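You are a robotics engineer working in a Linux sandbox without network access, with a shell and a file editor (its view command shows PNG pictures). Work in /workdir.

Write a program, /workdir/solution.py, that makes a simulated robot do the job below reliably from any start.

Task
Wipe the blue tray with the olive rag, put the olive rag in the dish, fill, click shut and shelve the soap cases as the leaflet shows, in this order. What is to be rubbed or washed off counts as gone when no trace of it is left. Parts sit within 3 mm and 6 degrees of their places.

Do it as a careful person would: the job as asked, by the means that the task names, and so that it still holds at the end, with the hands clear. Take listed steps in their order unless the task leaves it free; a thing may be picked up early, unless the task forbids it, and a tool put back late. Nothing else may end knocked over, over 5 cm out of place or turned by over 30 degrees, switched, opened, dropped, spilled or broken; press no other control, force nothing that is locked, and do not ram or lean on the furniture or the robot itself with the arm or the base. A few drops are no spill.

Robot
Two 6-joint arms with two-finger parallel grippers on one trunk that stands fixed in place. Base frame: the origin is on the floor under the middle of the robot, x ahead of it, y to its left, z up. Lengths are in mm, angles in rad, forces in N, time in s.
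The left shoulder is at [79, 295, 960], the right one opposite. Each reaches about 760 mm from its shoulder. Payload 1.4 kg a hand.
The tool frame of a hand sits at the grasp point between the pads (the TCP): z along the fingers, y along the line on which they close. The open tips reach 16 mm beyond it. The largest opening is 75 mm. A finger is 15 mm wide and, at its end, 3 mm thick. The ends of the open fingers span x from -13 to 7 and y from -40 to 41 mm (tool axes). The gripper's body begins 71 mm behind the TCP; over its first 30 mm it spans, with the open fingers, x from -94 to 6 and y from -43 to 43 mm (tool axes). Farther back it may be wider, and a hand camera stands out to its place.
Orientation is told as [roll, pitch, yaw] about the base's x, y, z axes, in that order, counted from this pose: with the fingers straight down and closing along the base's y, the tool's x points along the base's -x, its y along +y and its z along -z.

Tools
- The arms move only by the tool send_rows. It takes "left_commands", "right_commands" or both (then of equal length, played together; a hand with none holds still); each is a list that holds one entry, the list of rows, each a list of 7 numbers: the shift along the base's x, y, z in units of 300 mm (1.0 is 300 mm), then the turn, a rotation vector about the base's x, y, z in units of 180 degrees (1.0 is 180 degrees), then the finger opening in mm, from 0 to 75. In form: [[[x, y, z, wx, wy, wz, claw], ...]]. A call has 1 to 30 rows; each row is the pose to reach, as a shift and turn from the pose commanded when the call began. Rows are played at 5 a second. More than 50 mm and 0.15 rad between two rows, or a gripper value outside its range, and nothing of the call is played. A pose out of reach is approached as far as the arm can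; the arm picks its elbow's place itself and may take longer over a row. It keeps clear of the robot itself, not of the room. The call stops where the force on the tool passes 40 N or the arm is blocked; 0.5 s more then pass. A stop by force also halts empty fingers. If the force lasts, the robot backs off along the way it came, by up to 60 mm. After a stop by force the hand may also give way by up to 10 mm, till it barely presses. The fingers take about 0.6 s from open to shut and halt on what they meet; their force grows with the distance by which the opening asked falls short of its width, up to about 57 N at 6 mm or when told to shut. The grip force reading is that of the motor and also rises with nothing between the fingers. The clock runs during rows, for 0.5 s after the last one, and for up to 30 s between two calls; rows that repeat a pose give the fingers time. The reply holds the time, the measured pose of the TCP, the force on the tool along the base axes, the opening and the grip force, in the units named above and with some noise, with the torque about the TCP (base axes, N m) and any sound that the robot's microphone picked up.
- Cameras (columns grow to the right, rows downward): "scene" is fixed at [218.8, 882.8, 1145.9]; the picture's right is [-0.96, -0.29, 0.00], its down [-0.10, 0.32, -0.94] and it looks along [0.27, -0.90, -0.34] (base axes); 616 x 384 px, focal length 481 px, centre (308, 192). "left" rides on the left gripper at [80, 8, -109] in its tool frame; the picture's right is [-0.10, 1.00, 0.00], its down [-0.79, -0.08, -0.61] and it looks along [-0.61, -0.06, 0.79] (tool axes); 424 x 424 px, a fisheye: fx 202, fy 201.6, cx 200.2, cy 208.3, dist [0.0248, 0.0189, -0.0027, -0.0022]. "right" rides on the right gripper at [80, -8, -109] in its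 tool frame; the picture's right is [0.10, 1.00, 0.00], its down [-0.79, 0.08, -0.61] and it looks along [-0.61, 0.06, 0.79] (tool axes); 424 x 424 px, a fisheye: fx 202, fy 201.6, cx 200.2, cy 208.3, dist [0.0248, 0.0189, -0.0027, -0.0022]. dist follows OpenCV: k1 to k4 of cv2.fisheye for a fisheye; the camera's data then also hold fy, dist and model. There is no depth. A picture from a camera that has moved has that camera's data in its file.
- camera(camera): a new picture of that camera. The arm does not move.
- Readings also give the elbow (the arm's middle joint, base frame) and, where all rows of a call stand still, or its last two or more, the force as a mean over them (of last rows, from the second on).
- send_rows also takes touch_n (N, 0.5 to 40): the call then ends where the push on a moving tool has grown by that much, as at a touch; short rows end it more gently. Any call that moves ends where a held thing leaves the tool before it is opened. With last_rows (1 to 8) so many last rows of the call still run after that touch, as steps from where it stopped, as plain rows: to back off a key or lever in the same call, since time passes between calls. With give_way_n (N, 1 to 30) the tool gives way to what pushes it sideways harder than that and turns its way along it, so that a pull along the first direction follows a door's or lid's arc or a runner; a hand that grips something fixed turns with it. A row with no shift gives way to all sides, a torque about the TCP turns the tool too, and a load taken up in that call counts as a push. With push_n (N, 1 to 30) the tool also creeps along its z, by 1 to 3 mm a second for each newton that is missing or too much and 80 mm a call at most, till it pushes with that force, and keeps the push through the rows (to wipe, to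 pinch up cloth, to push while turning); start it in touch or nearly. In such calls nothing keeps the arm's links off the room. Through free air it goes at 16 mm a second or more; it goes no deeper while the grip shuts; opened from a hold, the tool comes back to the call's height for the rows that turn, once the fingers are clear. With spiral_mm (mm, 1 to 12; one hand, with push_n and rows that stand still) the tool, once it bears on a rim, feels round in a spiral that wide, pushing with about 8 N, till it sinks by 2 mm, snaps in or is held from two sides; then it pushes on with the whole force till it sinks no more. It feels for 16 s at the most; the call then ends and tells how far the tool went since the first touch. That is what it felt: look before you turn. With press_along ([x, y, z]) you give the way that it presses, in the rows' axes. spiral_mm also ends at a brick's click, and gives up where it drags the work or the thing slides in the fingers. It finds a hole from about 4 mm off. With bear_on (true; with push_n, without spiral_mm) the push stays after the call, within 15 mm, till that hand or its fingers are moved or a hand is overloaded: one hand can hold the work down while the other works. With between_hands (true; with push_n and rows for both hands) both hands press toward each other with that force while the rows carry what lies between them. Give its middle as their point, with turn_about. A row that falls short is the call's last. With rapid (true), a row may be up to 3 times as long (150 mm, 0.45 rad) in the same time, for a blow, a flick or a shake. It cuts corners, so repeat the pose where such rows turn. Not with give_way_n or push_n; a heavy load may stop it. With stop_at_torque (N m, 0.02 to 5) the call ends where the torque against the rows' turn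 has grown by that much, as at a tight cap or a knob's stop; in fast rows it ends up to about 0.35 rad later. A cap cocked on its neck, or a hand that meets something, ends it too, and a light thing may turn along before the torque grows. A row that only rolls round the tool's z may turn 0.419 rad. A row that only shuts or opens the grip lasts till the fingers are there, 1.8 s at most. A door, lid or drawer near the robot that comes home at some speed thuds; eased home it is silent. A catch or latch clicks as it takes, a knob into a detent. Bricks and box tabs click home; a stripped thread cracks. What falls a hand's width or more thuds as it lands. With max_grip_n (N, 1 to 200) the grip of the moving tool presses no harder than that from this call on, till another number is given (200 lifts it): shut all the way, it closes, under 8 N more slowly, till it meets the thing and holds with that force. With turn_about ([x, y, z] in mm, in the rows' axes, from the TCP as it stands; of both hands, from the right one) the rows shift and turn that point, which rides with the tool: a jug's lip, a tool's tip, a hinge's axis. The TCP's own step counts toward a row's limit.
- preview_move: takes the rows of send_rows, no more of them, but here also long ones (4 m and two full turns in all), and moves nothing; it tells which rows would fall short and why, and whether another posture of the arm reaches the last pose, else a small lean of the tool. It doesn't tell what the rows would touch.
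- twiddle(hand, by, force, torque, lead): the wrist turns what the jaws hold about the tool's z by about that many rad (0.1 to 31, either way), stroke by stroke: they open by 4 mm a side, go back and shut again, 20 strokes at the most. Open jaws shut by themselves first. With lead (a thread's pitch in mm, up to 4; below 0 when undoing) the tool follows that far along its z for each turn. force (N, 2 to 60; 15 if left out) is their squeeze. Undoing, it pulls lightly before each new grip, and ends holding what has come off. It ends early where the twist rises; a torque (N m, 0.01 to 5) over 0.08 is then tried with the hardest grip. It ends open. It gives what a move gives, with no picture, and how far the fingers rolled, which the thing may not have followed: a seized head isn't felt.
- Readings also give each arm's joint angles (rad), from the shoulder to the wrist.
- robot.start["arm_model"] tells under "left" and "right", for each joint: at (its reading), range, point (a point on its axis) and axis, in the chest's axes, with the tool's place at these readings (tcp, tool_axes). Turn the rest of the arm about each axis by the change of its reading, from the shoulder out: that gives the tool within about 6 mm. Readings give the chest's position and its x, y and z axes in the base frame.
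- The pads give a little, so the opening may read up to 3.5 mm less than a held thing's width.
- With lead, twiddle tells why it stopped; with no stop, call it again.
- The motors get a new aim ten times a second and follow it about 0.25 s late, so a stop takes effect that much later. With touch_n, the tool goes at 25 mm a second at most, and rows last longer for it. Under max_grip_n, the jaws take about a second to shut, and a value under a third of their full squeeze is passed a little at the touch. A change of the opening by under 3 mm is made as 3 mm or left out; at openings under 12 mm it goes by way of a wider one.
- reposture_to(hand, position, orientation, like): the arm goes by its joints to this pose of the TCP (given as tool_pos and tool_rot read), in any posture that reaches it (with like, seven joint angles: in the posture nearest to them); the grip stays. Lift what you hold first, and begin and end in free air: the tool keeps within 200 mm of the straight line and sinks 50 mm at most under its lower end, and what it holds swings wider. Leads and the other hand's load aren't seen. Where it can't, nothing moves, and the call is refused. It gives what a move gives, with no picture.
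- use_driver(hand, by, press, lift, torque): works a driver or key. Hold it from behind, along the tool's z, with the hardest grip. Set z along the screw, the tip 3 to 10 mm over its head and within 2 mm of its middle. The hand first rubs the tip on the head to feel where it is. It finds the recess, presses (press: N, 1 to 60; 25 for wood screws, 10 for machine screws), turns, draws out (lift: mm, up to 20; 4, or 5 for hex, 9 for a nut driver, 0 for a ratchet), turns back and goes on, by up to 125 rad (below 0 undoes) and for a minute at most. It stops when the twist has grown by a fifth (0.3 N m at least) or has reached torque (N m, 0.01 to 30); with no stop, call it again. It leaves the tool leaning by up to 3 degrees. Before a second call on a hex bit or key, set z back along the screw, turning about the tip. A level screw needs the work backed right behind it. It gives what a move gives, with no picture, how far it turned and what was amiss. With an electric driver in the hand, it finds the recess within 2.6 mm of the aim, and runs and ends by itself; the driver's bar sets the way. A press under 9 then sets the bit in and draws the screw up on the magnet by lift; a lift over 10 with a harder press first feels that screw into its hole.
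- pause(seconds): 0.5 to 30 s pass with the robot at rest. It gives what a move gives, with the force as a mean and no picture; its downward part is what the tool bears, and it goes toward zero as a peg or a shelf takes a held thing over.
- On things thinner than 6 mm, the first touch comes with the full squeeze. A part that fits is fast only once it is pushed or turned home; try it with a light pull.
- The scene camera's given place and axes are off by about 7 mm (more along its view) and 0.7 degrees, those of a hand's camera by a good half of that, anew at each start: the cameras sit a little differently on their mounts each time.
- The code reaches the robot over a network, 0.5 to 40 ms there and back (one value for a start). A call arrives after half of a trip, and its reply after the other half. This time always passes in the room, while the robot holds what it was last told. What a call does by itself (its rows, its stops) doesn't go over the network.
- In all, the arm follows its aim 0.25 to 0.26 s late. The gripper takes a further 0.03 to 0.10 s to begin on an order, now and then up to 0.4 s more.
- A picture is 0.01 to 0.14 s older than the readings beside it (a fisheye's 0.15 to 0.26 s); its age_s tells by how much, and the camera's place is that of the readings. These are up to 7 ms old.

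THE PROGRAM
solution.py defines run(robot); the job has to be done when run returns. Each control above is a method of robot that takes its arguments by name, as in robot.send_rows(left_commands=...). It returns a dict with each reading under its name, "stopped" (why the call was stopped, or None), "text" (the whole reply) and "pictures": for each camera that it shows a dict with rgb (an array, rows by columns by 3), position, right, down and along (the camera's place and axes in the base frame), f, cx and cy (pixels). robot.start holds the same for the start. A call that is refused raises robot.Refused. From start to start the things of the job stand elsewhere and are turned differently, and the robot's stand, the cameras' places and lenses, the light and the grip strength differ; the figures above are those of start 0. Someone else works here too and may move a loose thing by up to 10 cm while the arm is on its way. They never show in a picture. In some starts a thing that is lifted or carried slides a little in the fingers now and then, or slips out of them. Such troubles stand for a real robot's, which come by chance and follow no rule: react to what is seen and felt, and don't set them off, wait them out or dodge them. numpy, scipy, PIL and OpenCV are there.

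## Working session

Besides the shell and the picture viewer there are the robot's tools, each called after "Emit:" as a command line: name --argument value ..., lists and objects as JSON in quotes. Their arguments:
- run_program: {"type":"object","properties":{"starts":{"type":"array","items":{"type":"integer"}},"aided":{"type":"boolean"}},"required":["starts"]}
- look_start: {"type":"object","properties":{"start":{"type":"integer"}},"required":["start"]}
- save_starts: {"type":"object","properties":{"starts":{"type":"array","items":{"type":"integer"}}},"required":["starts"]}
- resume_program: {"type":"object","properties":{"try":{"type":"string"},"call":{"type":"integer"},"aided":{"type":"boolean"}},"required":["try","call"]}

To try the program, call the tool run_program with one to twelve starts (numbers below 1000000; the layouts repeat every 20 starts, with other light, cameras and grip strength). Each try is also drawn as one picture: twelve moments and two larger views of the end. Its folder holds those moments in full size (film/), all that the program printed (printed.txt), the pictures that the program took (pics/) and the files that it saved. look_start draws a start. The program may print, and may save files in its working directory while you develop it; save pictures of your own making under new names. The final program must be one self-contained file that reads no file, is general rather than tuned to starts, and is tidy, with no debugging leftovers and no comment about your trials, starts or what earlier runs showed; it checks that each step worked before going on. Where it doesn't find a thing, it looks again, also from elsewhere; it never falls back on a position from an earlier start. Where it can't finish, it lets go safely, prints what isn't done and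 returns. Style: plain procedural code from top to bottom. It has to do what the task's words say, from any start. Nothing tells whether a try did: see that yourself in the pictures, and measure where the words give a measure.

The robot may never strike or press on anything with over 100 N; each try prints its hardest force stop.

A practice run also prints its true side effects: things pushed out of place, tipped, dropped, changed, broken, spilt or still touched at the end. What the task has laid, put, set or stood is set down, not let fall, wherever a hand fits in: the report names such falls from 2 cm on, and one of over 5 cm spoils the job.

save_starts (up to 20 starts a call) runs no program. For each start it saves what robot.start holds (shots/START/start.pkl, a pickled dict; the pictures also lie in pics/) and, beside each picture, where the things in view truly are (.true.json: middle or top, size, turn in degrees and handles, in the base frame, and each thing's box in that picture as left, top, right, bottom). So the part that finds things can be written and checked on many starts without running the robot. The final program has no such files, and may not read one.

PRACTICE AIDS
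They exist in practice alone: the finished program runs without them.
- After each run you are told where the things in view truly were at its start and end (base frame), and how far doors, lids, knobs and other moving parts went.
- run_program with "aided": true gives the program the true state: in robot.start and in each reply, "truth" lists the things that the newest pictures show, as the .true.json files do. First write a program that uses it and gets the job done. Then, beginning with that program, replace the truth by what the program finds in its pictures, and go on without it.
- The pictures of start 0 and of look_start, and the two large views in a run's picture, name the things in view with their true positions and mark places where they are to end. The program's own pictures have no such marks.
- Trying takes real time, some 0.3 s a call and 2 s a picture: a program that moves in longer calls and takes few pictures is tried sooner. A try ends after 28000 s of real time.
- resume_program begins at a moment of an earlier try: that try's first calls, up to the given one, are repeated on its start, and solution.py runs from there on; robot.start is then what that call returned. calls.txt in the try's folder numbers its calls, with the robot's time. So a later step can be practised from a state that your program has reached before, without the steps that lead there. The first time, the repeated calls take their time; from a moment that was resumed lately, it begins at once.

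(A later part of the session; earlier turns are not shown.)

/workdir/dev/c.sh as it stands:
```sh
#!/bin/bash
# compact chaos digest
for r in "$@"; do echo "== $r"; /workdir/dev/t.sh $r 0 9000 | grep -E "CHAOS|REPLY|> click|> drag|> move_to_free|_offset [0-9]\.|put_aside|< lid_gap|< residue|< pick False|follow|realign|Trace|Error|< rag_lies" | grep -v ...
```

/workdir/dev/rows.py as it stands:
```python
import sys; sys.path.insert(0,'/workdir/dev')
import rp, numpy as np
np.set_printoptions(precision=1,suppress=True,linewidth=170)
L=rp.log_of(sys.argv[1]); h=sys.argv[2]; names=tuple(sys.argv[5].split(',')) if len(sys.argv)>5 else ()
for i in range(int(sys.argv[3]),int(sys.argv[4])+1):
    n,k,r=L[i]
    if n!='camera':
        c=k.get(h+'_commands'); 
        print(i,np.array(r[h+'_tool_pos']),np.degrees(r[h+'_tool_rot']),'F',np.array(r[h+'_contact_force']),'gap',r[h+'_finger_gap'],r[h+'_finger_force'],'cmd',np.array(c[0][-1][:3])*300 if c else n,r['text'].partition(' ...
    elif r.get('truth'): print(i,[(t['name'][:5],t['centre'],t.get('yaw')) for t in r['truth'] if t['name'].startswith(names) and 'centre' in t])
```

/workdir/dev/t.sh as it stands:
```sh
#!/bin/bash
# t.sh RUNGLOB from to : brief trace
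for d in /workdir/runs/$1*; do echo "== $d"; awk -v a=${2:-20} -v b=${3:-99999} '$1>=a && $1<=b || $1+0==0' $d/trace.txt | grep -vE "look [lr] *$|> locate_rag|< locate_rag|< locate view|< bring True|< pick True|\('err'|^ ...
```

```bash
cd /workdir; cat src/d_plan.py
```

```text
# ---------------------------------------------------------------- planning

# How far above a thing's underside the fingertips take it, and with what force.
GRIPS = {"tray": (3.5, 10), "soap": (10.0, 12), "laid soap": (14.2, 11), "lid": (6.0, 9),
         "case": (4.0, 14), "cornered case": (20.5, 14)}
GRIP_CHOICES = [(tilt, along) for tilt in range(0, 51, 5) for along in (0, -7, -14)]
BOTH_WAYS = np.array([np.eye(4), pose(turn=(0, 0, np.pi))])
FINGERTIPS = np.array([(6.4, 0, 15.9), (-3.9, 0, 15.3)])
# The fingers' opening for the two ways of dragging a thing.
PINCHING, BEARING = 72, 14


def hand_points(hand, opening):
    """Points on the fingers, the gripper's body and the camera, and the room that each needs."""
    fingers = np.vstack([np.linspace(edge[:-1], edge[1:], 2, endpoint=False).reshape(-1, 3) for edge in FINGERS])
    fingers[:, 1] -= np.sign(fingers[:, 1]) * (75 - opening) / 2
    body = [(x, y, -71) for x in (-94, -44, 6) for y in (-43, 0, 43)]
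    camera = [(x, 8 * SIDE[hand], -109) for x in (30, 55, 80)]
    return np.vstack([fingers, body, camera]), np.r_[[0] * len(fingers), [3] * len(body), 12, 12, 22]


def distance_to(thing, points):
    """Distances of points from the block that a thing takes up."""
    own, size = carry(inverse(thing.pose), points), thing.hull.max(axis=0)
    radius = 0 if thing.kind == "shelf" else 14
    aside = np.linalg.norm(np.maximum(np.abs(own[..., :2]) - size[:2] + radius, 0), axis=-1)
    rails = (thing.kind == "shelf") & ((np.abs(own[..., 1]) > 154) | (own[..., 0] > 52))
    return np.hypot(np.maximum(aside - radius, 0), np.maximum(own[..., 2] - size[2] - 17 * rails, 0))


def room_around(points, ignored):
    standing = [thing for thing in known_things(but=ignored) if not thing.hand]
    return np.min([distance_to(thing, points) for thing in standing], axis=0)


def placed_points(places, points):
    return points @ np.swapaxes(places[..., :3, :3], -1, -2) + places[..., None, :3, 3]


def clearance(hand, tools, opening, ignored=(), load=np.zeros((0, 3))):
    """Least distance of the hand and its load, at each of these poses, from what is around."""
    points, room = hand_points(hand, opening)
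    points, room = placed_points(tools, np.vstack([points, load])), np.r_[room, np.zeros(len(load))]
    over_table = np.where(room > 0, points[..., 2] - TABLE, np.inf)
    return (np.minimum(over_table, room_around(points, ignored)) - room).min(axis=-1)


def footprint(thing):
    half = thing.hull.max(axis=0) - 2
    return np.array([(x * half[0], y * half[1], 0) for x in np.linspace(-1, 1, 5) for y in (-1, 0, 1)])


def gap_to_shelf(thing):
    return distance_to(job.things["shelf"], carry(where(thing), footprint(thing))).min()


def lies_free(thing):
    """Whether a thing lies level, and neither on nor under a thing that it doesn't belong with."""
    others = [other for other in known_things(but=[thing])
              if other.kind != "shelf" and not (other.hand or other.lost or is_laid(other) or is_laid(thing))]
    core = carry(thing.pose, 0.7 * footprint(thing))
    return lies_well(thing) and all(distance_to(other, core).min() > 0 for other in others)


def grip_poses(grip):
    """The tool's pose in a thing's frame for each choice of tilt and offset along the thing."""
    tools = np.array([tool_pose((0, 0, 0), 0, tilt * DEG) for tilt, _ in GRIP_CHOICES])
    tools[:, 2, 3] = GRIPS[grip][0] - placed_points(tools, FINGERTIPS)[..., 2].min(axis=1)
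    tools[:, 0, 3] = [along for _, along in GRIP_CHOICES] - 10 * tools[:, 0, 2]
    return tools


def grip_costs(grip, places, ignored):
    """Cost by place, hand, grip choice and way round; with ignored as None only reach counts."""
    tools = np.reshape(places, (-1, 1, 1, 4, 4)) @ BOTH_WAYS @ grip_poses(grip)[:, None]
    awkward = np.array([[abs(tilt - 10) / 2 - 0.7 * along] for tilt, along in GRIP_CHOICES])
    costs = []
    for hand in SIDE:
        spare = np.minimum(leeway(hand, tools), leeway(hand, raised(tools, 50)))
        cost = np.where(spare > 0, awkward + 60 * np.maximum(0.12 - spare, 0), np.inf)
        if ignored is not None:
            room = clearance(hand, tools[spare > 0], WIDTH[grip.split()[-1]] + 10, ignored)
            cost[spare > 0] += np.where(room > 1, 4 * np.maximum(8 - room, 0), np.inf)
        costs.append(cost)
    return np.stack(costs, axis=1)


def route_costs(grip, starts, goals, ignored):
    """Cost of the best single grip that takes a thing from each start to each goal."""
    return sum(grip_costs(grip, places, ignored).min(axis=-1) for places in (starts, goals)).min(axis=(1, 2))


def grip_of(thing):
    if thing.kind == "case" and np.isinf(grip_costs("case", thing.pose, [thing])).all():
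        return "cornered case"
    return "laid soap" if is_laid(thing) else thing.kind


def contents_and_base(thing):
    """The thing with whatever it holds, lies in or leans on, none of which is in the way of gripping it."""
    near = 20 if tilt_of(thing.pose) < 5 * DEG else 65
    return [other for other in known_things() if other.kind != "shelf"
            and np.linalg.norm(where(other)[:2, 3] - thing.pose[:2, 3]) < near]


def plan_move(thing, goal, ignored):
    """The hand, the grip and the hand's headings at both ends for taking a thing to a goal, or None."""
    places = np.array([thing.pose, goal])
    costs = grip_costs(grip_of(thing), places, contents_and_base(thing) + ignored)
    total = costs.min(axis=-1).sum(axis=0)
    total[[hand not in free_hands() for hand in SIDE]] = np.inf
    if not np.isfinite(total.min()):
        return None
    hand, choice = np.unravel_index(np.argmin(total), total.shape)
    headings = [yaw_of(place) for place in places @ BOTH_WAYS[costs[:, hand, choice].argmin(axis=-1)]]
    return SimpleNamespace(hand=list(SIDE)[hand], grip=grip_poses(grip_of(thing))[choice], cost=total.min(),
                           start=headings[0], end=headings[1], detours=0)


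def best_spot(thing, cost_from_there):
    """The free spot on the table that is best for a thing to be taken to, and its cost."""
    spots = np.array([flat(x, y, yaw * DEG) for x in range(385, 530, 16) for y in range(-420, 421, 14)
                      for yaw in range(-60, 61, 15)])
    ignored, outlines = contents_and_base(thing), placed_points(spots, footprint(thing))
    room = room_around(outlines, ignored if thing.kind == "tray" else [thing]).min(axis=-1)
    if job.rag is not None:
        room = np.minimum(room, np.linalg.norm(outlines[..., :2] - job.rag, axis=-1).min(axis=-1) - 85)
    spots, cramped = spots[room > 10], 1.5 * np.maximum(30 - room[room > 10], 0)
    for obstacles in (None, ignored):
        costs = cramped + route_costs(grip_of(thing), thing.pose, spots, obstacles) + cost_from_there(spots, obstacles)
        order = np.argsort(costs)[:60]
        spots, cramped, costs = spots[order], cramped[order], costs[order]
    return spots[0], costs[0]


def drag_sweeps(thing, start):
    """The best straight ways, as stacks of shifts, from a thing's place to where it can be gripped."""
    ignored, (x, y) = contents_and_base(thing), start[:2, 3]
    shifts = np.array([pose((ahead, aside, 0)) for ahead in range(-120, 91, 15) for aside in range(-120, 121, 15)
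                       if np.hypot(ahead, aside) > 20 and x + ahead > 380
                       and resting_height(thing, x + ahead - 20, y + aside) == resting_height(thing, x, y)])
    sweeps = np.linspace(np.eye(4), shifts, 9, axis=1)
    room, core_room = (room_around(placed_points(sweeps @ raised(start, 10), share * footprint(thing)),
                                   ignored).min(axis=-1) for share in (1, 0.6))
    costs = (grip_costs(thing.kind, shifts @ start, ignored).min(axis=(1, 2, 3))
             + 0.1 * np.linalg.norm(shifts[:, :3, 3], axis=1) + 3 * np.maximum(10 - room, 0).sum(axis=1))
    costs[room.min(axis=1) < np.minimum(room[:, 0], 3) - 0.5] += 500
    costs[core_room.min(axis=1) < np.minimum(core_room[:, 0], 1)] = np.inf
    if tilt_of(thing.pose) > 60 * DEG:
        # What stands on its edge topples when it is drawn sideways.
        costs += np.abs(shifts[:, :3, 3] @ start[:3, 0])
    return sweeps[np.argsort(costs)[:min(np.isfinite(costs).sum(), 10)]]


def plan_drag(thing):
    """The hand, its opening and its tool's path for drawing a thing into the open.

    A soap is pinched for that, askew if need be; else the fingertips bear on the thing's top.
    """
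    ignored, corners = contents_and_base(thing), carry(thing.pose, thing.hull)
    start = flat(*corners.mean(axis=0)[:2], half_turn(yaw_of(thing.pose)), corners[:, 2].min())
    sweeps, top = drag_sweeps(thing, start), TRAY_FLOOR if thing.kind == "tray" else np.ptp(corners[:, 2])
    holds = {PINCHING: [((17 * np.tan(abs(skew)) - 15, 0, 13), yaw_of(start) + skew)
                        for skew in np.arange(-35, 36, 5) * DEG],
             BEARING: [((-14, 0, top), heading) for heading in np.arange(-70, 71, 5) * DEG]}
    if thing.kind != "soap" or not lies_well(thing):
        del holds[PINCHING]
    for opening, tilt in product(holds, range(10, 61, 5)):
        tools = np.array([tool_pose(carry(start, point), heading, tilt * DEG) @ pose(-FINGERTIPS[0])
                          for point, heading in holds[opening]])
        for sweep, hand in product(sweeps, free_hands(start[1, 3])):
            paths = sweep @ tools[:, None]
            spare = leeway(hand, paths) + (0.04 if tilt >= 35 else -0.02)
            merit = np.minimum(150 * spare, clearance(hand, paths, opening, ignored)).min(axis=1)
            if merit.max() > 1:
                return hand, opening, paths[np.argmax(merit)]
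    raise Trouble(f"no hand gets at the {thing.name}")


def outward(hand, point):
    """The level direction from a hand's shoulder to a point."""
    offset = np.subtract(point[:2], job.arms[hand].shoulder[:2, 3])
    return offset / np.linalg.norm(offset)


def reaching(hand, point, most_tilt=50, along=None):
    """The steepest tool pose that brings the fingertips to a point, if asked rolled to lie along a yaw."""
    heading = np.arctan2(*outward(hand, point)[::-1])
    roll = 0 if along is None else half_turn(heading - along)
    for tilt in range(0, most_tilt + 1, 5):
        tool = tool_pose(point, heading, tilt * DEG) @ pose((0, 0, -16), (0, 0, roll))
        if min(leeway(hand, tool), leeway(hand, raised(tool, 80))) > 0.04:
            break
    return tool


# ---------------------------------------------------------------- getting about

LOOKOUTS = ((500, 290, 950, 20), (500, 130, 930, 25), (440, 60, 870, 15), (400, 300, 900, 5),
            (620, 250, 920, 35), (480, 460, 920, 15), (560, 60, 900, 40))


def held_by(hand):
    return next((thing for thing in known_things() if thing.hand == hand), None)


def parking_pose(hand):
    return tool_pose((300, 400 * SIDE[hand], 950), 0)


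def park(hand):
    if SIDE[hand] * tool_now(hand)[1, 3] < 330 or tool_now(hand)[0, 3] > 350:
        go_over(hand, parking_pose(hand), None, 130)


def travel(hand, goal, opening=None, lowest=45):
    """Take the other hand out of the way, then go to a tool pose."""
    park("left" if hand == "right" else "right")
    return go_over(hand, goal, opening, lowest)


def within_reach(hand, tool):
    """The tool pose, drawn toward the shoulder as far as the arm needs to reach it."""
    arm = job.arms[hand]
    back = (arm.shoulder[:3, 3] - tool[:3, 3]) * [1, 1, 0]
    for _ in range(20):
        if solve_angles(arm, tool)[2] > 0.45:
            break
        tool = pose(5 * back / np.linalg.norm(back)) @ tool
    return tool


def load_of(hand):
    """Points on the underside of what a hand holds, in its tool frame."""
    thing = held_by(hand)
    return carry(thing.pose, footprint(thing)) if thing else np.zeros((0, 3))


def clear_above(hand, tool, room=14):
    """The tool pose, raised till the hand and its load keep clear of what is around."""
    while clearance(hand, tool, job.arms[hand].gap, (), load_of(hand)) < room:
        tool = raised(tool, 4)
    return tool


def go_over(hand, goal, opening, lowest):
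    """Go to a tool pose, just high enough to pass over whatever stands in the way."""
    start, load = tool_now(hand), load_of(hand)
    for height in np.arange(TABLE + lowest, TABLE + 220, 8):
        ends = [within_reach(hand, raised(end, height - end[2, 3])) if height > end[2, 3] else end
                for end in (start, goal)]
        path = np.array([between(*ends, share) for share in np.linspace(0, 1, 25)])
        if clearance(hand, path, max(job.arms[hand].gap, opening or 0), (), load).min() > 14:
            break
    step = 24 if len(load) else 35
    if height > start[2, 3] + 4 and not move(hand, ends[0], step=step):
        return False
    if height > goal[2, 3] + 4 and not move(hand, ends[1], opening, step):
        return False
    return move(hand, goal, opening, step)


def lookout(hand, x, y, z, tilt):
    position = (x, y * SIDE[hand], z)
    return tool_pose(position, 0.6 * np.arctan2(*outward(hand, position)[::-1]), tilt * DEG)


def survey():
    """Look the table over with both hand cameras, which also measures the arms' errors."""
    for hand in SIDE:
        views = [take_view(hand, job.robot.start["pictures"][hand])] if hand == "left" else []
        move("right", parking_pose("right"), 75)
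        for place in LOOKOUTS[:4]:
            move(hand, lookout(hand, *place), 75)
            views.append(take_view(hand))
            find_mount(views[-3:])
            update(views[-1])
        move(hand, parking_pose(hand))
    locate_if_lost(*job.things.values())


def free_hands(y=0):
    """The hands that hold nothing, the one nearer to this y first."""
    return sorted((hand for hand in SIDE if job.arms[hand].opening > 0), key=lambda hand: -SIDE[hand] * y)


def view_from_above(hand, point):
    """A tool pose from which the hand's camera has a near, steep view of a point."""
    shoulder = job.arms[hand].shoulder[:2, 3]
    distance = min(np.linalg.norm(point[:2] - shoulder) + 25, 610)
    return reaching(hand, (*(shoulder + distance * outward(hand, point)), point[2] + 75), 40)


def near_views(point, hands):
    """Pictures from over a point, by those of the hands that get near it."""
    for hand in hands:
        if np.linalg.norm(point[:2] - job.arms[hand].shoulder[:2, 3]) < 760:
            travel(hand, view_from_above(hand, point), 75)
            yield look(hand)


def search_views(last, hints=lambda view: []):
    """Pictures from over a thing's last known place, then from all round and over what they hint at."""
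    hands = free_hands(0 if last is None else last[1])
    if last is not None:
        yield from near_views(last, hands)
    for hand in hands:
        for place in LOOKOUTS:
            travel(hand, lookout(hand, *place), 75)
            view = look(hand)
            yield view
            for x, y, _ in hints(view)[:1]:
                yield from near_views(np.array([x, y, TABLE + 15]), [hand])
    for hand in SIDE.keys() - hands:
        for place in LOOKOUTS[:2]:
            travel(hand, lookout(hand, *place), lowest=125)
            yield look(hand)


def locate(thing):
    """Get a fresh sight of a thing, wherever it is; a large one is looked at from higher up."""
    last = None if thing.pose is None else raised(thing.pose, max(thing.hull.max() - 60, 0))[:3, 3]
    for view in search_views(last, lambda view: spots_for(view, thing, TABLE) if thing.kind in BLOB else []):
        if sees(view, thing):
            return view
        thing.fallen = last is not None and thing.kind in WIDTH
    raise Trouble(f"the {thing.name} can't be found")


def locate_if_lost(*things):
    for thing in things:
        if thing.lost:
            locate(thing)
```

```bash
cd /workdir; dev/c.sh 027_start105 027_start107 027_start110 027_start111 027_start112 027_start113 | cut -c1-900; cat dev/res.py; cat dev/hook.py | head -80
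```

```text
== 027_start105
 80 residue 0; 99 rag_lies_in True; 148 so 1.51; 189 so 1.28; 271 so 0.93; 271 click_shut blue; 279 so 1.50; 310 lid_gap 1.79; 322 click_shut pink; 327 so 1.23; 370 lid_gap 2.16; 381 click_shut green; 386 so 1.04; 444 lid_gap 1.30; 513 sh 0.40; 577 sh 1.40; 618 sh 1.39; 623 rag_lies_in True; 626 sh 0.40; 631 sh 1.42; 634 sh 1.33;

== 027_start107
 18 realign; 83 residue 0; 102 rag_lies_in True; 141 so 2.33; 184 so 1.23; 262 so 1.23; 279  (left hand): the held thing left the tool; the command; 322 free purple soap ; 322 drag purple soap; 380 so 0.99; 380 click_shut blue; 383 so 1.15; 420 lid_gap 1.71; 431 click_shut pink; 436 so 1.19; 477 lid_gap 1.15; 488 click_shut green; 491 so 1.09; 526 lid_gap 1.63; 584 realign; 584 sh 1.43; 651 sh 1.27; 670 realign; 694 sh 1.85; 758 sh 0.37; 763 rag_lies_in True; 766 sh 1.36; 771 sh 1.32; 775 sh 0.32;

== 027_start110
 80 residue 0; 99 rag_lies_in True; 148 so 2.41; 185 so 0.62; 256 so 0.67; 329 so 0.44; 329 click_shut blue; 334 so 0.79; 389 lid_gap 1.81; 400 click_shut pink; 405 so 0.69; 447 lid_gap 1.84; 458 click_shut green; 461 so 0.46; 497 lid_gap 0.22; 554 sh 1.11; 594 sh 0.68; 648 sh 1.82; 690 sh 2.25; 729 sh 1.00; 734 rag_lies_in True; 737 sh 1.08; 740 sh 0.77; 744 sh 1.03;

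== 027_start111
 83 residue 0; 103 rag_lies_in True; 152 so 2.90; 190 so 0.78; 264 so 6.05; 304 so 0.57; 402 so 2.18; 443 so 1.39; 443 click_shut blue; 448 so 0.76; 495 lid_gap 1.43; 507 click_shut pink; 512 so 0.46; 556 lid_gap 1.28; 567 click_shut green; 570 so 1.44; 606 lid_gap 1.73; 659 sh 0.26; 715 sh 0.96; 780 sh 1.02; 785 rag_lies_in True; 788 sh 0.28; 793 sh 0.99; 796 sh 1.00;

== 027_start112
 82 residue 0; 102 rag_lies_in True; 153 so 2.90; 204 so 0.08; 276 so 1.40; 356 pick False; 395 so 2.60; 441 so 1.39; 441 click_shut blue; 446 so 0.17; 486 lid_gap 1.83; 496 click_shut pink; 501 so 1.63; 553 lid_gap 2.02; 564 click_shut green; 567 so 1.33; 602 lid_gap 0.58; 659 sh 0.35; 697 sh 0.59; 760 sh 1.01; 765 rag_lies_in True; 768 sh 0.40; 771 sh 0.55; 776 sh 1.06;

== 027_start113
 82 residue 0; 101 rag_lies_in True; 142 so 1.25; 222 so 1.80; 260 free purple soap ; 260 drag purple soap; 320 so 2.18; 368 so 1.57; 368 click_shut blue; 371 so 0.97; 409 lid_gap 1.95; 421 click_shut pink; 426 so 2.01; 432 pick False; 440 so 1.92; 479 lid_gap 1.30; 489 click_shut green; 492 so 1.53; 532 lid_gap 2.18; 585 sh 1.01; 627 sh 1.13; 671 sh 2.73; 713 sh 0.83; 718 rag_lies_in True; 721 sh 1.03; 724 sh 1.23; 729 sh 0.88;

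"""res.py RUN CALL extra.py : build solution.py that resumes there and calls go_on()"""
from st import *
import subprocess
s=[s for s in states(sys.argv[1]) if s[0]==int(sys.argv[2])][0]
open('/tmp/resume_state.py','w').write('\nRESUME = '+repr(s[6])+'\n')
subprocess.run(['/workdir/dev/mk.sh','/tmp/resume_state.py',sys.argv[3]])


# ================================================================ dev hook
import pickle as _pk, time as _tm, traceback as _tb
np.set_printoptions(precision=1, suppress=True, linewidth=170)
_LOG = []
_F = []
_DEPTH = [0]
def say(*a):
    if not _F: _F.append(open("trace.txt", "w"))
    print(f"{len(_LOG) - 1:4d}", " " * _DEPTH[0], *a, file=_F[0], flush=True)
_TRUTH = {}
def _note_truth(r):
    if r.get("truth"): _TRUTH["now"] = r["truth"]
class _Rob:
    def __init__(s, r): s.r = r; s.start = r.start; s.Refused = r.Refused; _LOG.append(("start", None, r.start)); _note_truth(r.start)
    def __getattr__(s, n):
        def f(**k):
            try: r = getattr(s.r, n)(**k)
            except s.Refused as e: say("REFUSED", n, str(e)[:200]); raise
            _LOG.append((n, k, r)); _note_truth(r)
            if n != "camera":
                extra = [l[:170] for l in r["text"].split("\n") if not l.startswith(("time_s", "left_", "right_", "chest", "left joints", "right joints", "stops so far"))]
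                if r.get("stopped") or extra: say("REPLY", n, r.get("stopped"), extra, r["left_contact_force"], r["right_contact_force"])
            return r
        return f
def truth_of(thing):
    n = {"soap": thing.name.replace(" soap", " guest soap"), "lid": "patterned lid", "dish": "enamel dish"}.get(thing.kind, thing.name)
    c = [t for t in _TRUTH.get("now", []) if t["name"] == n and "centre" in t]
    return min(c, key=lambda t: np.linalg.norm(where(thing)[:2, 3] - t["centre"][:2])) if c else None
def show(T): return np.r_[T[:3, 3], np.degrees(Rotation.from_matrix(T[:3, :3]).as_euler("xyz"))]
def overlay(view, tag=""):
    s = 2; im = cv2.resize(view.lens["rgb"][..., ::-1], None, fx=s, fy=s, interpolation=cv2.INTER_CUBIC)
    ts = known_things(); pl = relative_motion(view, ts)
    for e in measure(view, ts, False):
        u = project(view, carry(pl[e.thing.name][0], e.own))
        for a, b, ok, nz in zip(u, e.targets, e.sharp, e.noise):
            cv2.circle(im, tuple(np.int32(np.round((a + .5) * s - .5))), 1, (0, 255, 255) if ok and np.linalg.norm(a - b) < 2.2 * nz else (0, 0, 255), -1)
    cv2.putText(im, tag, (5, 20), 0, .6, (0, 255, 255), 1, cv2.LINE_AA)
    return im
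_STATES = []
_update = update
def update(view, realigned=False):
    if realigned: say("> realign"); return _update(view, True)
    before = {t.name: (t.pose, t.hand) for t in known_things()}
    pre = _pk.dumps(({h: vars(a) for h, a in job.arms.items()}, {n: {k: v for k, v in vars(t).items() if k not in ("hull", "parts")} for n, t in job.things.items()}, job.cov if len(_STATES) % 1000 == 999 else np.float32(job.cov), job.wiped))
    _update(view)
    _STATES.append((len(_LOG) - 1, view.hand, camera_now(view), tool_now(view.hand), {t.name: (where(t), t.hand, t.kind) for t in known_things()}, dict(view.shares), pre))
    jumps = [f"{t.name}:{show(inverse(before[t.name][0]) @ t.pose)}" for t in known_things() if t.name in before and np.linalg.norm(difference(t.pose, before[t.name][0]) * [1, 1, 1, 40, 40, 40]) > (1.8 if t.hand else 6)]
    say("look", view.hand[0], " ".join(f"{n.replace(' ', '')[:5]}:{s:.2f}" for n, s in view.shares.items() if s < 0.8 or job.things[n].hand), "LOST " * any(t.lost for t in known_things()) + ",".join(t.name for t in known_things() if t.lost), "JUMP " * bool(jumps) + " ".join(jumps))
    cv2.imwrite(f"ov{len(_LOG) - 1:04d}.jpg", overlay(view, f"{len(_LOG) - 1} {view.hand}"))
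    return view
def report():
    for t in known_things():
        q = truth_of(t); T = where(t)
        say("   ", t.name, show(T), t.hand or "", ("err", T[:2, 3] - q["centre"][:2], round(float(np.degrees(half_turn(yaw_of(T) - np.radians(q["yaw"] + 90)))), 1)) if q else "")
def _brief(v):
    if isinstance(v, SimpleNamespace):
        if hasattr(v, "name"): return v.name
        if hasattr(v, "grip"): return f"[{v.hand} tilt {np.degrees(np.pi - tilt_of(v.grip)):.0f} x {v.grip[0, 3]:.0f} cost {v.cost:.0f} head {np.degrees(v.start):.0f}>{np.degrees(v.end):.0f}]"
        return "view"
    if isinstance(v, np.ndarray): return str(show(v)) if v.shape == (4, 4) else f"array{v.shape}"
    if isinstance(v, tuple): return " ".join(map(_brief, v))
    if isinstance(v, (float, np.floating)): return f"{v:.2f}"
    return "" if callable(v) or v is None else str(v)
def _traced(name, after=None):
    f = globals().get(name)
    if not f: return
    def g(*a, **k):
        say(">", name, *map(_brief, a)); _DEPTH[0] += 1
        try: r = f(*a, **k)
        finally: _DEPTH[0] -= 1
        if r is not None: say("<", name, _brief(r))
        if after: after(*a)
        return r
    globals()[name] = g
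for _n in "wipe_tray put_rag_in_dish fill click_shut shelve stage locate locate_rag take_rag rub pick follow put_aside best_spot rag_lies_in press_home press clear_hands drag bring_rag_over lay_rag_in move_to_free_spot check_result".split(): _traced(_n)
_traced("survey", report)
_traced("residue")
_traced("bring", lambda t, p, g, b: t.hand and say("vs goal", show(inverse(turned_toward(g(), p.end)) @ where(t)), "gap", job.arms[t.hand].gap))
```

```bash
cd /workdir; dev/t.sh 027_start113 255 322 | cut -c1-170 | head -40; cd dev; python3 rows.py 027_start113 right 260 285 2>&1 | cut -c1-170 | head -30;  python3 rows.py 027_start113 left 260 285 2>&1 | cut -c1-170 | head -30
```

```text
== /workdir/runs/027_start113
 260 lies at [ 527.5 -265.7 740. 0. -0. 30.7]
 260 > best_spot green tray 
 260 < best_spot [ 529. -252. 740. 0. 0. -15.] 87.90
 260 > move_to_free_spot purple soap 
 260 > best_spot purple soap 
 260 < best_spot [ 529. -420. 740. 0. 0. -30.] inf
 260 > drag purple soap
 276 > soap_offset green tray
 276 < soap_offset inf
 276 TRUE soap in tray [ 76.6 -67. ] 750.0 -52.0 seen [ 76.5 -68.1]
 276 > stage green tray
 276 > pick purple soap [right tilt 25 x -4 cost 15 head -21>30]
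 291 > bring purple soap [right tilt 25 x -4 cost 15 head -21>30] green tray
 311 vs goal [ 0.1 -0.7 5.5 -0.4 -0.3 0.1] gap 37.2
 311 > let_go purple soap
 317 lies at [ 528.7 -264.5 742.6 -0. -0. 30.2]
 317 > soap_offset green tray
 317 > locate green tray
 320 < soap_offset 2.18
 320 TRUE soap in tray [2.7 0.7] 753.0 1.0 seen [2.1 0.7]
 320 > pick purple soap [right tilt 10 x -2 cost 0 head 31>30]
260 []
261 [ 523.  -265.8  809.1] [  2.5 -33.8  28.2] F [ 0.6  0.  -0.7] gap 68.2 0.1 cmd [-1.8  0.9  2.6] 
262 [ 608.1 -184.7  834.6] [  0.6 -20.    8.8] F [0.4 0.2 1.2] gap 75.0 0.2 cmd [76.5 82.6  4.3] 
263 [ 607.  -184.9  833.3] [  0.5 -19.8   8.8] F [0.7 0.8 1.4] gap 75.0 0.1 cmd pause 
264 [ 607.  -184.9  833.3] [  0.5 -19.8   8.8] F [ 1.6 -0.6  1.3] gap 75.0 0.1 cmd pause 
265 []
266 [ 607.  -186.   835.2] [  0.6 -19.6   8.7] F [-3.5 -0.1  0.3] gap 75.0 0.0 cmd [ 5.1 -1.3 10.9] 
267 [ 605.5 -186.8  825.7] [  0.4 -19.    8.9] F [ 3.8  0.7 -0.9] gap 14.1 0.1 cmd [0. 0. 0.] 
268 [ 599.6 -185.5  780.2] [  0.6 -18.3   9. ] F [-3.6 -0.7  0.2] gap 14.1 0.1 cmd [ -7.8   1.4 -59.5] 
269 [ 602.1 -184.2  781.4] [  0.6 -18.8   9.1] F [-2.4 -0.4 -0.7] gap 14.1 0.0 cmd [3.3 2.  6.9] 
270 [ 615.6 -280.5  776. ] [  1.7 -18.6   8.5] F [-2.7  1.3  4.1] gap 13.9 0.1 cmd [   2.1 -106.7  -24. ] 
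271 [ 613.7 -279.8  781.1] [  1.9 -18.    8.6] F [3.5 0.8 0. ] gap 14.1 0.1 cmd [11.   7.7 27.3] 
272 [ 613.1 -280.5  832.8] [  1.8 -17.9   8.5] F [-2.4  0.3  0. ] gap 14.1 0.0 cmd [-3.   0.6 44. ] 
273 [ 614.4 -280.7  834.5] [  1.8 -18.2   8.5] F [ 0.7  0.5 -0.2] gap 14.1 0.0 cmd [ 0.5 -0.6  4.8] 
274 [ 612.2 -280.8  828.7] [  1.9 -17.5   8.5] F [ 0.5  0.6 -0.2] gap 75.0 0.1 cmd [0. 0. 0.] 
275 [ 612.2 -280.8  828.7] [  1.9 -17.5   8.5] F [ 1.7  0.  -0.2] gap 75.0 0.1 cmd pause 
276 []
277 [ 624.4 -282.1  819.1] [  0.  -23.5 -21.8] F [-1.1  0.8 -0.4] gap 58.3 0.0 cmd [ 11.9  -0.1 -15.3] 
278 [ 624.4 -282.1  819.1] [  0.  -23.5 -21.8] F [-0.9 -0.6  0.7] gap 58.3 0.0 cmd pause 
279 []
280 [ 627.2 -281.4  789.5] [  0.1 -23.7 -21.8] F [-0.5 -1.1  1. ] gap 58.3 0.0 cmd [ -0.1   1.5 -36.6] 
281 [ 627.2 -281.4  789.5] [  0.1 -23.7 -21.8] F [-0.4  0.2  0.1] gap 58.3 0.1 cmd pause 
282 []
283 [ 627.4 -281.4  766. ] [  0.1 -23.8 -21.8] F [ 0.1 -0.8  1.3] gap 58.3 0.0 cmd [ -0.6   0.  -24. ] 
284 [ 627.4 -281.4  766. ] [  0.1 -23.8 -21.8] F [-0.7 -1.8  1.7] gap 58.3 0.1 cmd pause 
285 []
260 []
261 [297.9 405.2 950.6] [ 2.2 -1.6  0.8] F [-1.4 -1.1 -1.3] gap 74.6 0.1 cmd send_rows 
262 [297.9 405.3 950.6] [ 2.2 -1.6  0.8] F [-1.2 -0.5 -0.4] gap 74.6 0.0 cmd send_rows 
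263 [297.9 405.2 950.6] [ 2.2 -1.6  0.8] F [-1.3 -1.3 -0.4] gap 74.6 0.2 cmd pause 
264 [297.9 405.2 950.6] [ 2.2 -1.6  0.8] F [-0.4 -0.4 -1.9] gap 74.6 0.1 cmd pause 
265 []
266 [297.9 405.2 950.6] [ 2.2 -1.6  0.8] F [-0.9 -1.4 -1.1] gap 74.6 0.0 cmd send_rows 
267 [297.9 405.2 950.7] [ 2.2 -1.6  0.8] F [-0.4 -1.  -1.1] gap 74.6 0.1 cmd send_rows 
268 [297.9 405.2 950.7] [ 2.2 -1.6  0.8] F [-1.1 -0.5 -0.5] gap 74.6 0.1 cmd send_rows 
269 [297.9 405.2 950.7] [ 2.2 -1.6  0.8] F [-1.1 -0.9 -0.2] gap 74.6 0.0 cmd send_rows 
270 [297.9 405.2 950.7] [ 2.2 -1.6  0.8] F [-1.3 -0.6  0.2] gap 74.6 0.0 cmd send_rows 
271 [297.9 405.2 950.7] [ 2.2 -1.6  0.8] F [-2.  -1.3 -0.5] gap 74.6 0.1 cmd send_rows 
272 [297.9 405.2 950.7] [ 2.2 -1.6  0.8] F [-0.7 -2.  -1.1] gap 74.6 0.0 cmd send_rows 
273 [297.9 405.2 950.7] [ 2.2 -1.6  0.8] F [-0.8 -0.2  0.4] gap 74.6 0.0 cmd send_rows 
274 [297.9 405.2 950.7] [ 2.2 -1.6  0.8] F [-1.  -0.3 -0.9] gap 74.6 0.1 cmd send_rows 
275 [297.9 405.2 950.7] [ 2.2 -1.6  0.8] F [-0.4 -1.2 -0.6] gap 74.6 0.1 cmd pause 
276 []
277 [297.9 405.2 950.7] [ 2.2 -1.6  0.8] F [-1.5 -1.7  0.4] gap 74.6 0.0 cmd send_rows 
278 [297.9 405.2 950.7] [ 2.2 -1.6  0.8] F [-0.8 -1.2 -0.8] gap 74.6 0.1 cmd pause 
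279 []
280 [297.9 405.2 950.7] [ 2.2 -1.6  0.8] F [-0.9 -0.4 -1. ] gap 74.6 0.1 cmd send_rows 
281 [297.9 405.2 950.7] [ 2.2 -1.6  0.8] F [-0.6 -1.2 -0.1] gap 74.6 0.0 cmd pause 
282 []
283 [297.9 405.2 950.7] [ 2.2 -1.6  0.8] F [-1.4  0.3 -0.6] gap 74.6 0.1 cmd send_rows 
284 [297.9 405.2 950.7] [ 2.2 -1.6  0.8] F [-1.4 -1.   0. ] gap 74.6 0.0 cmd pause 
285 []
```

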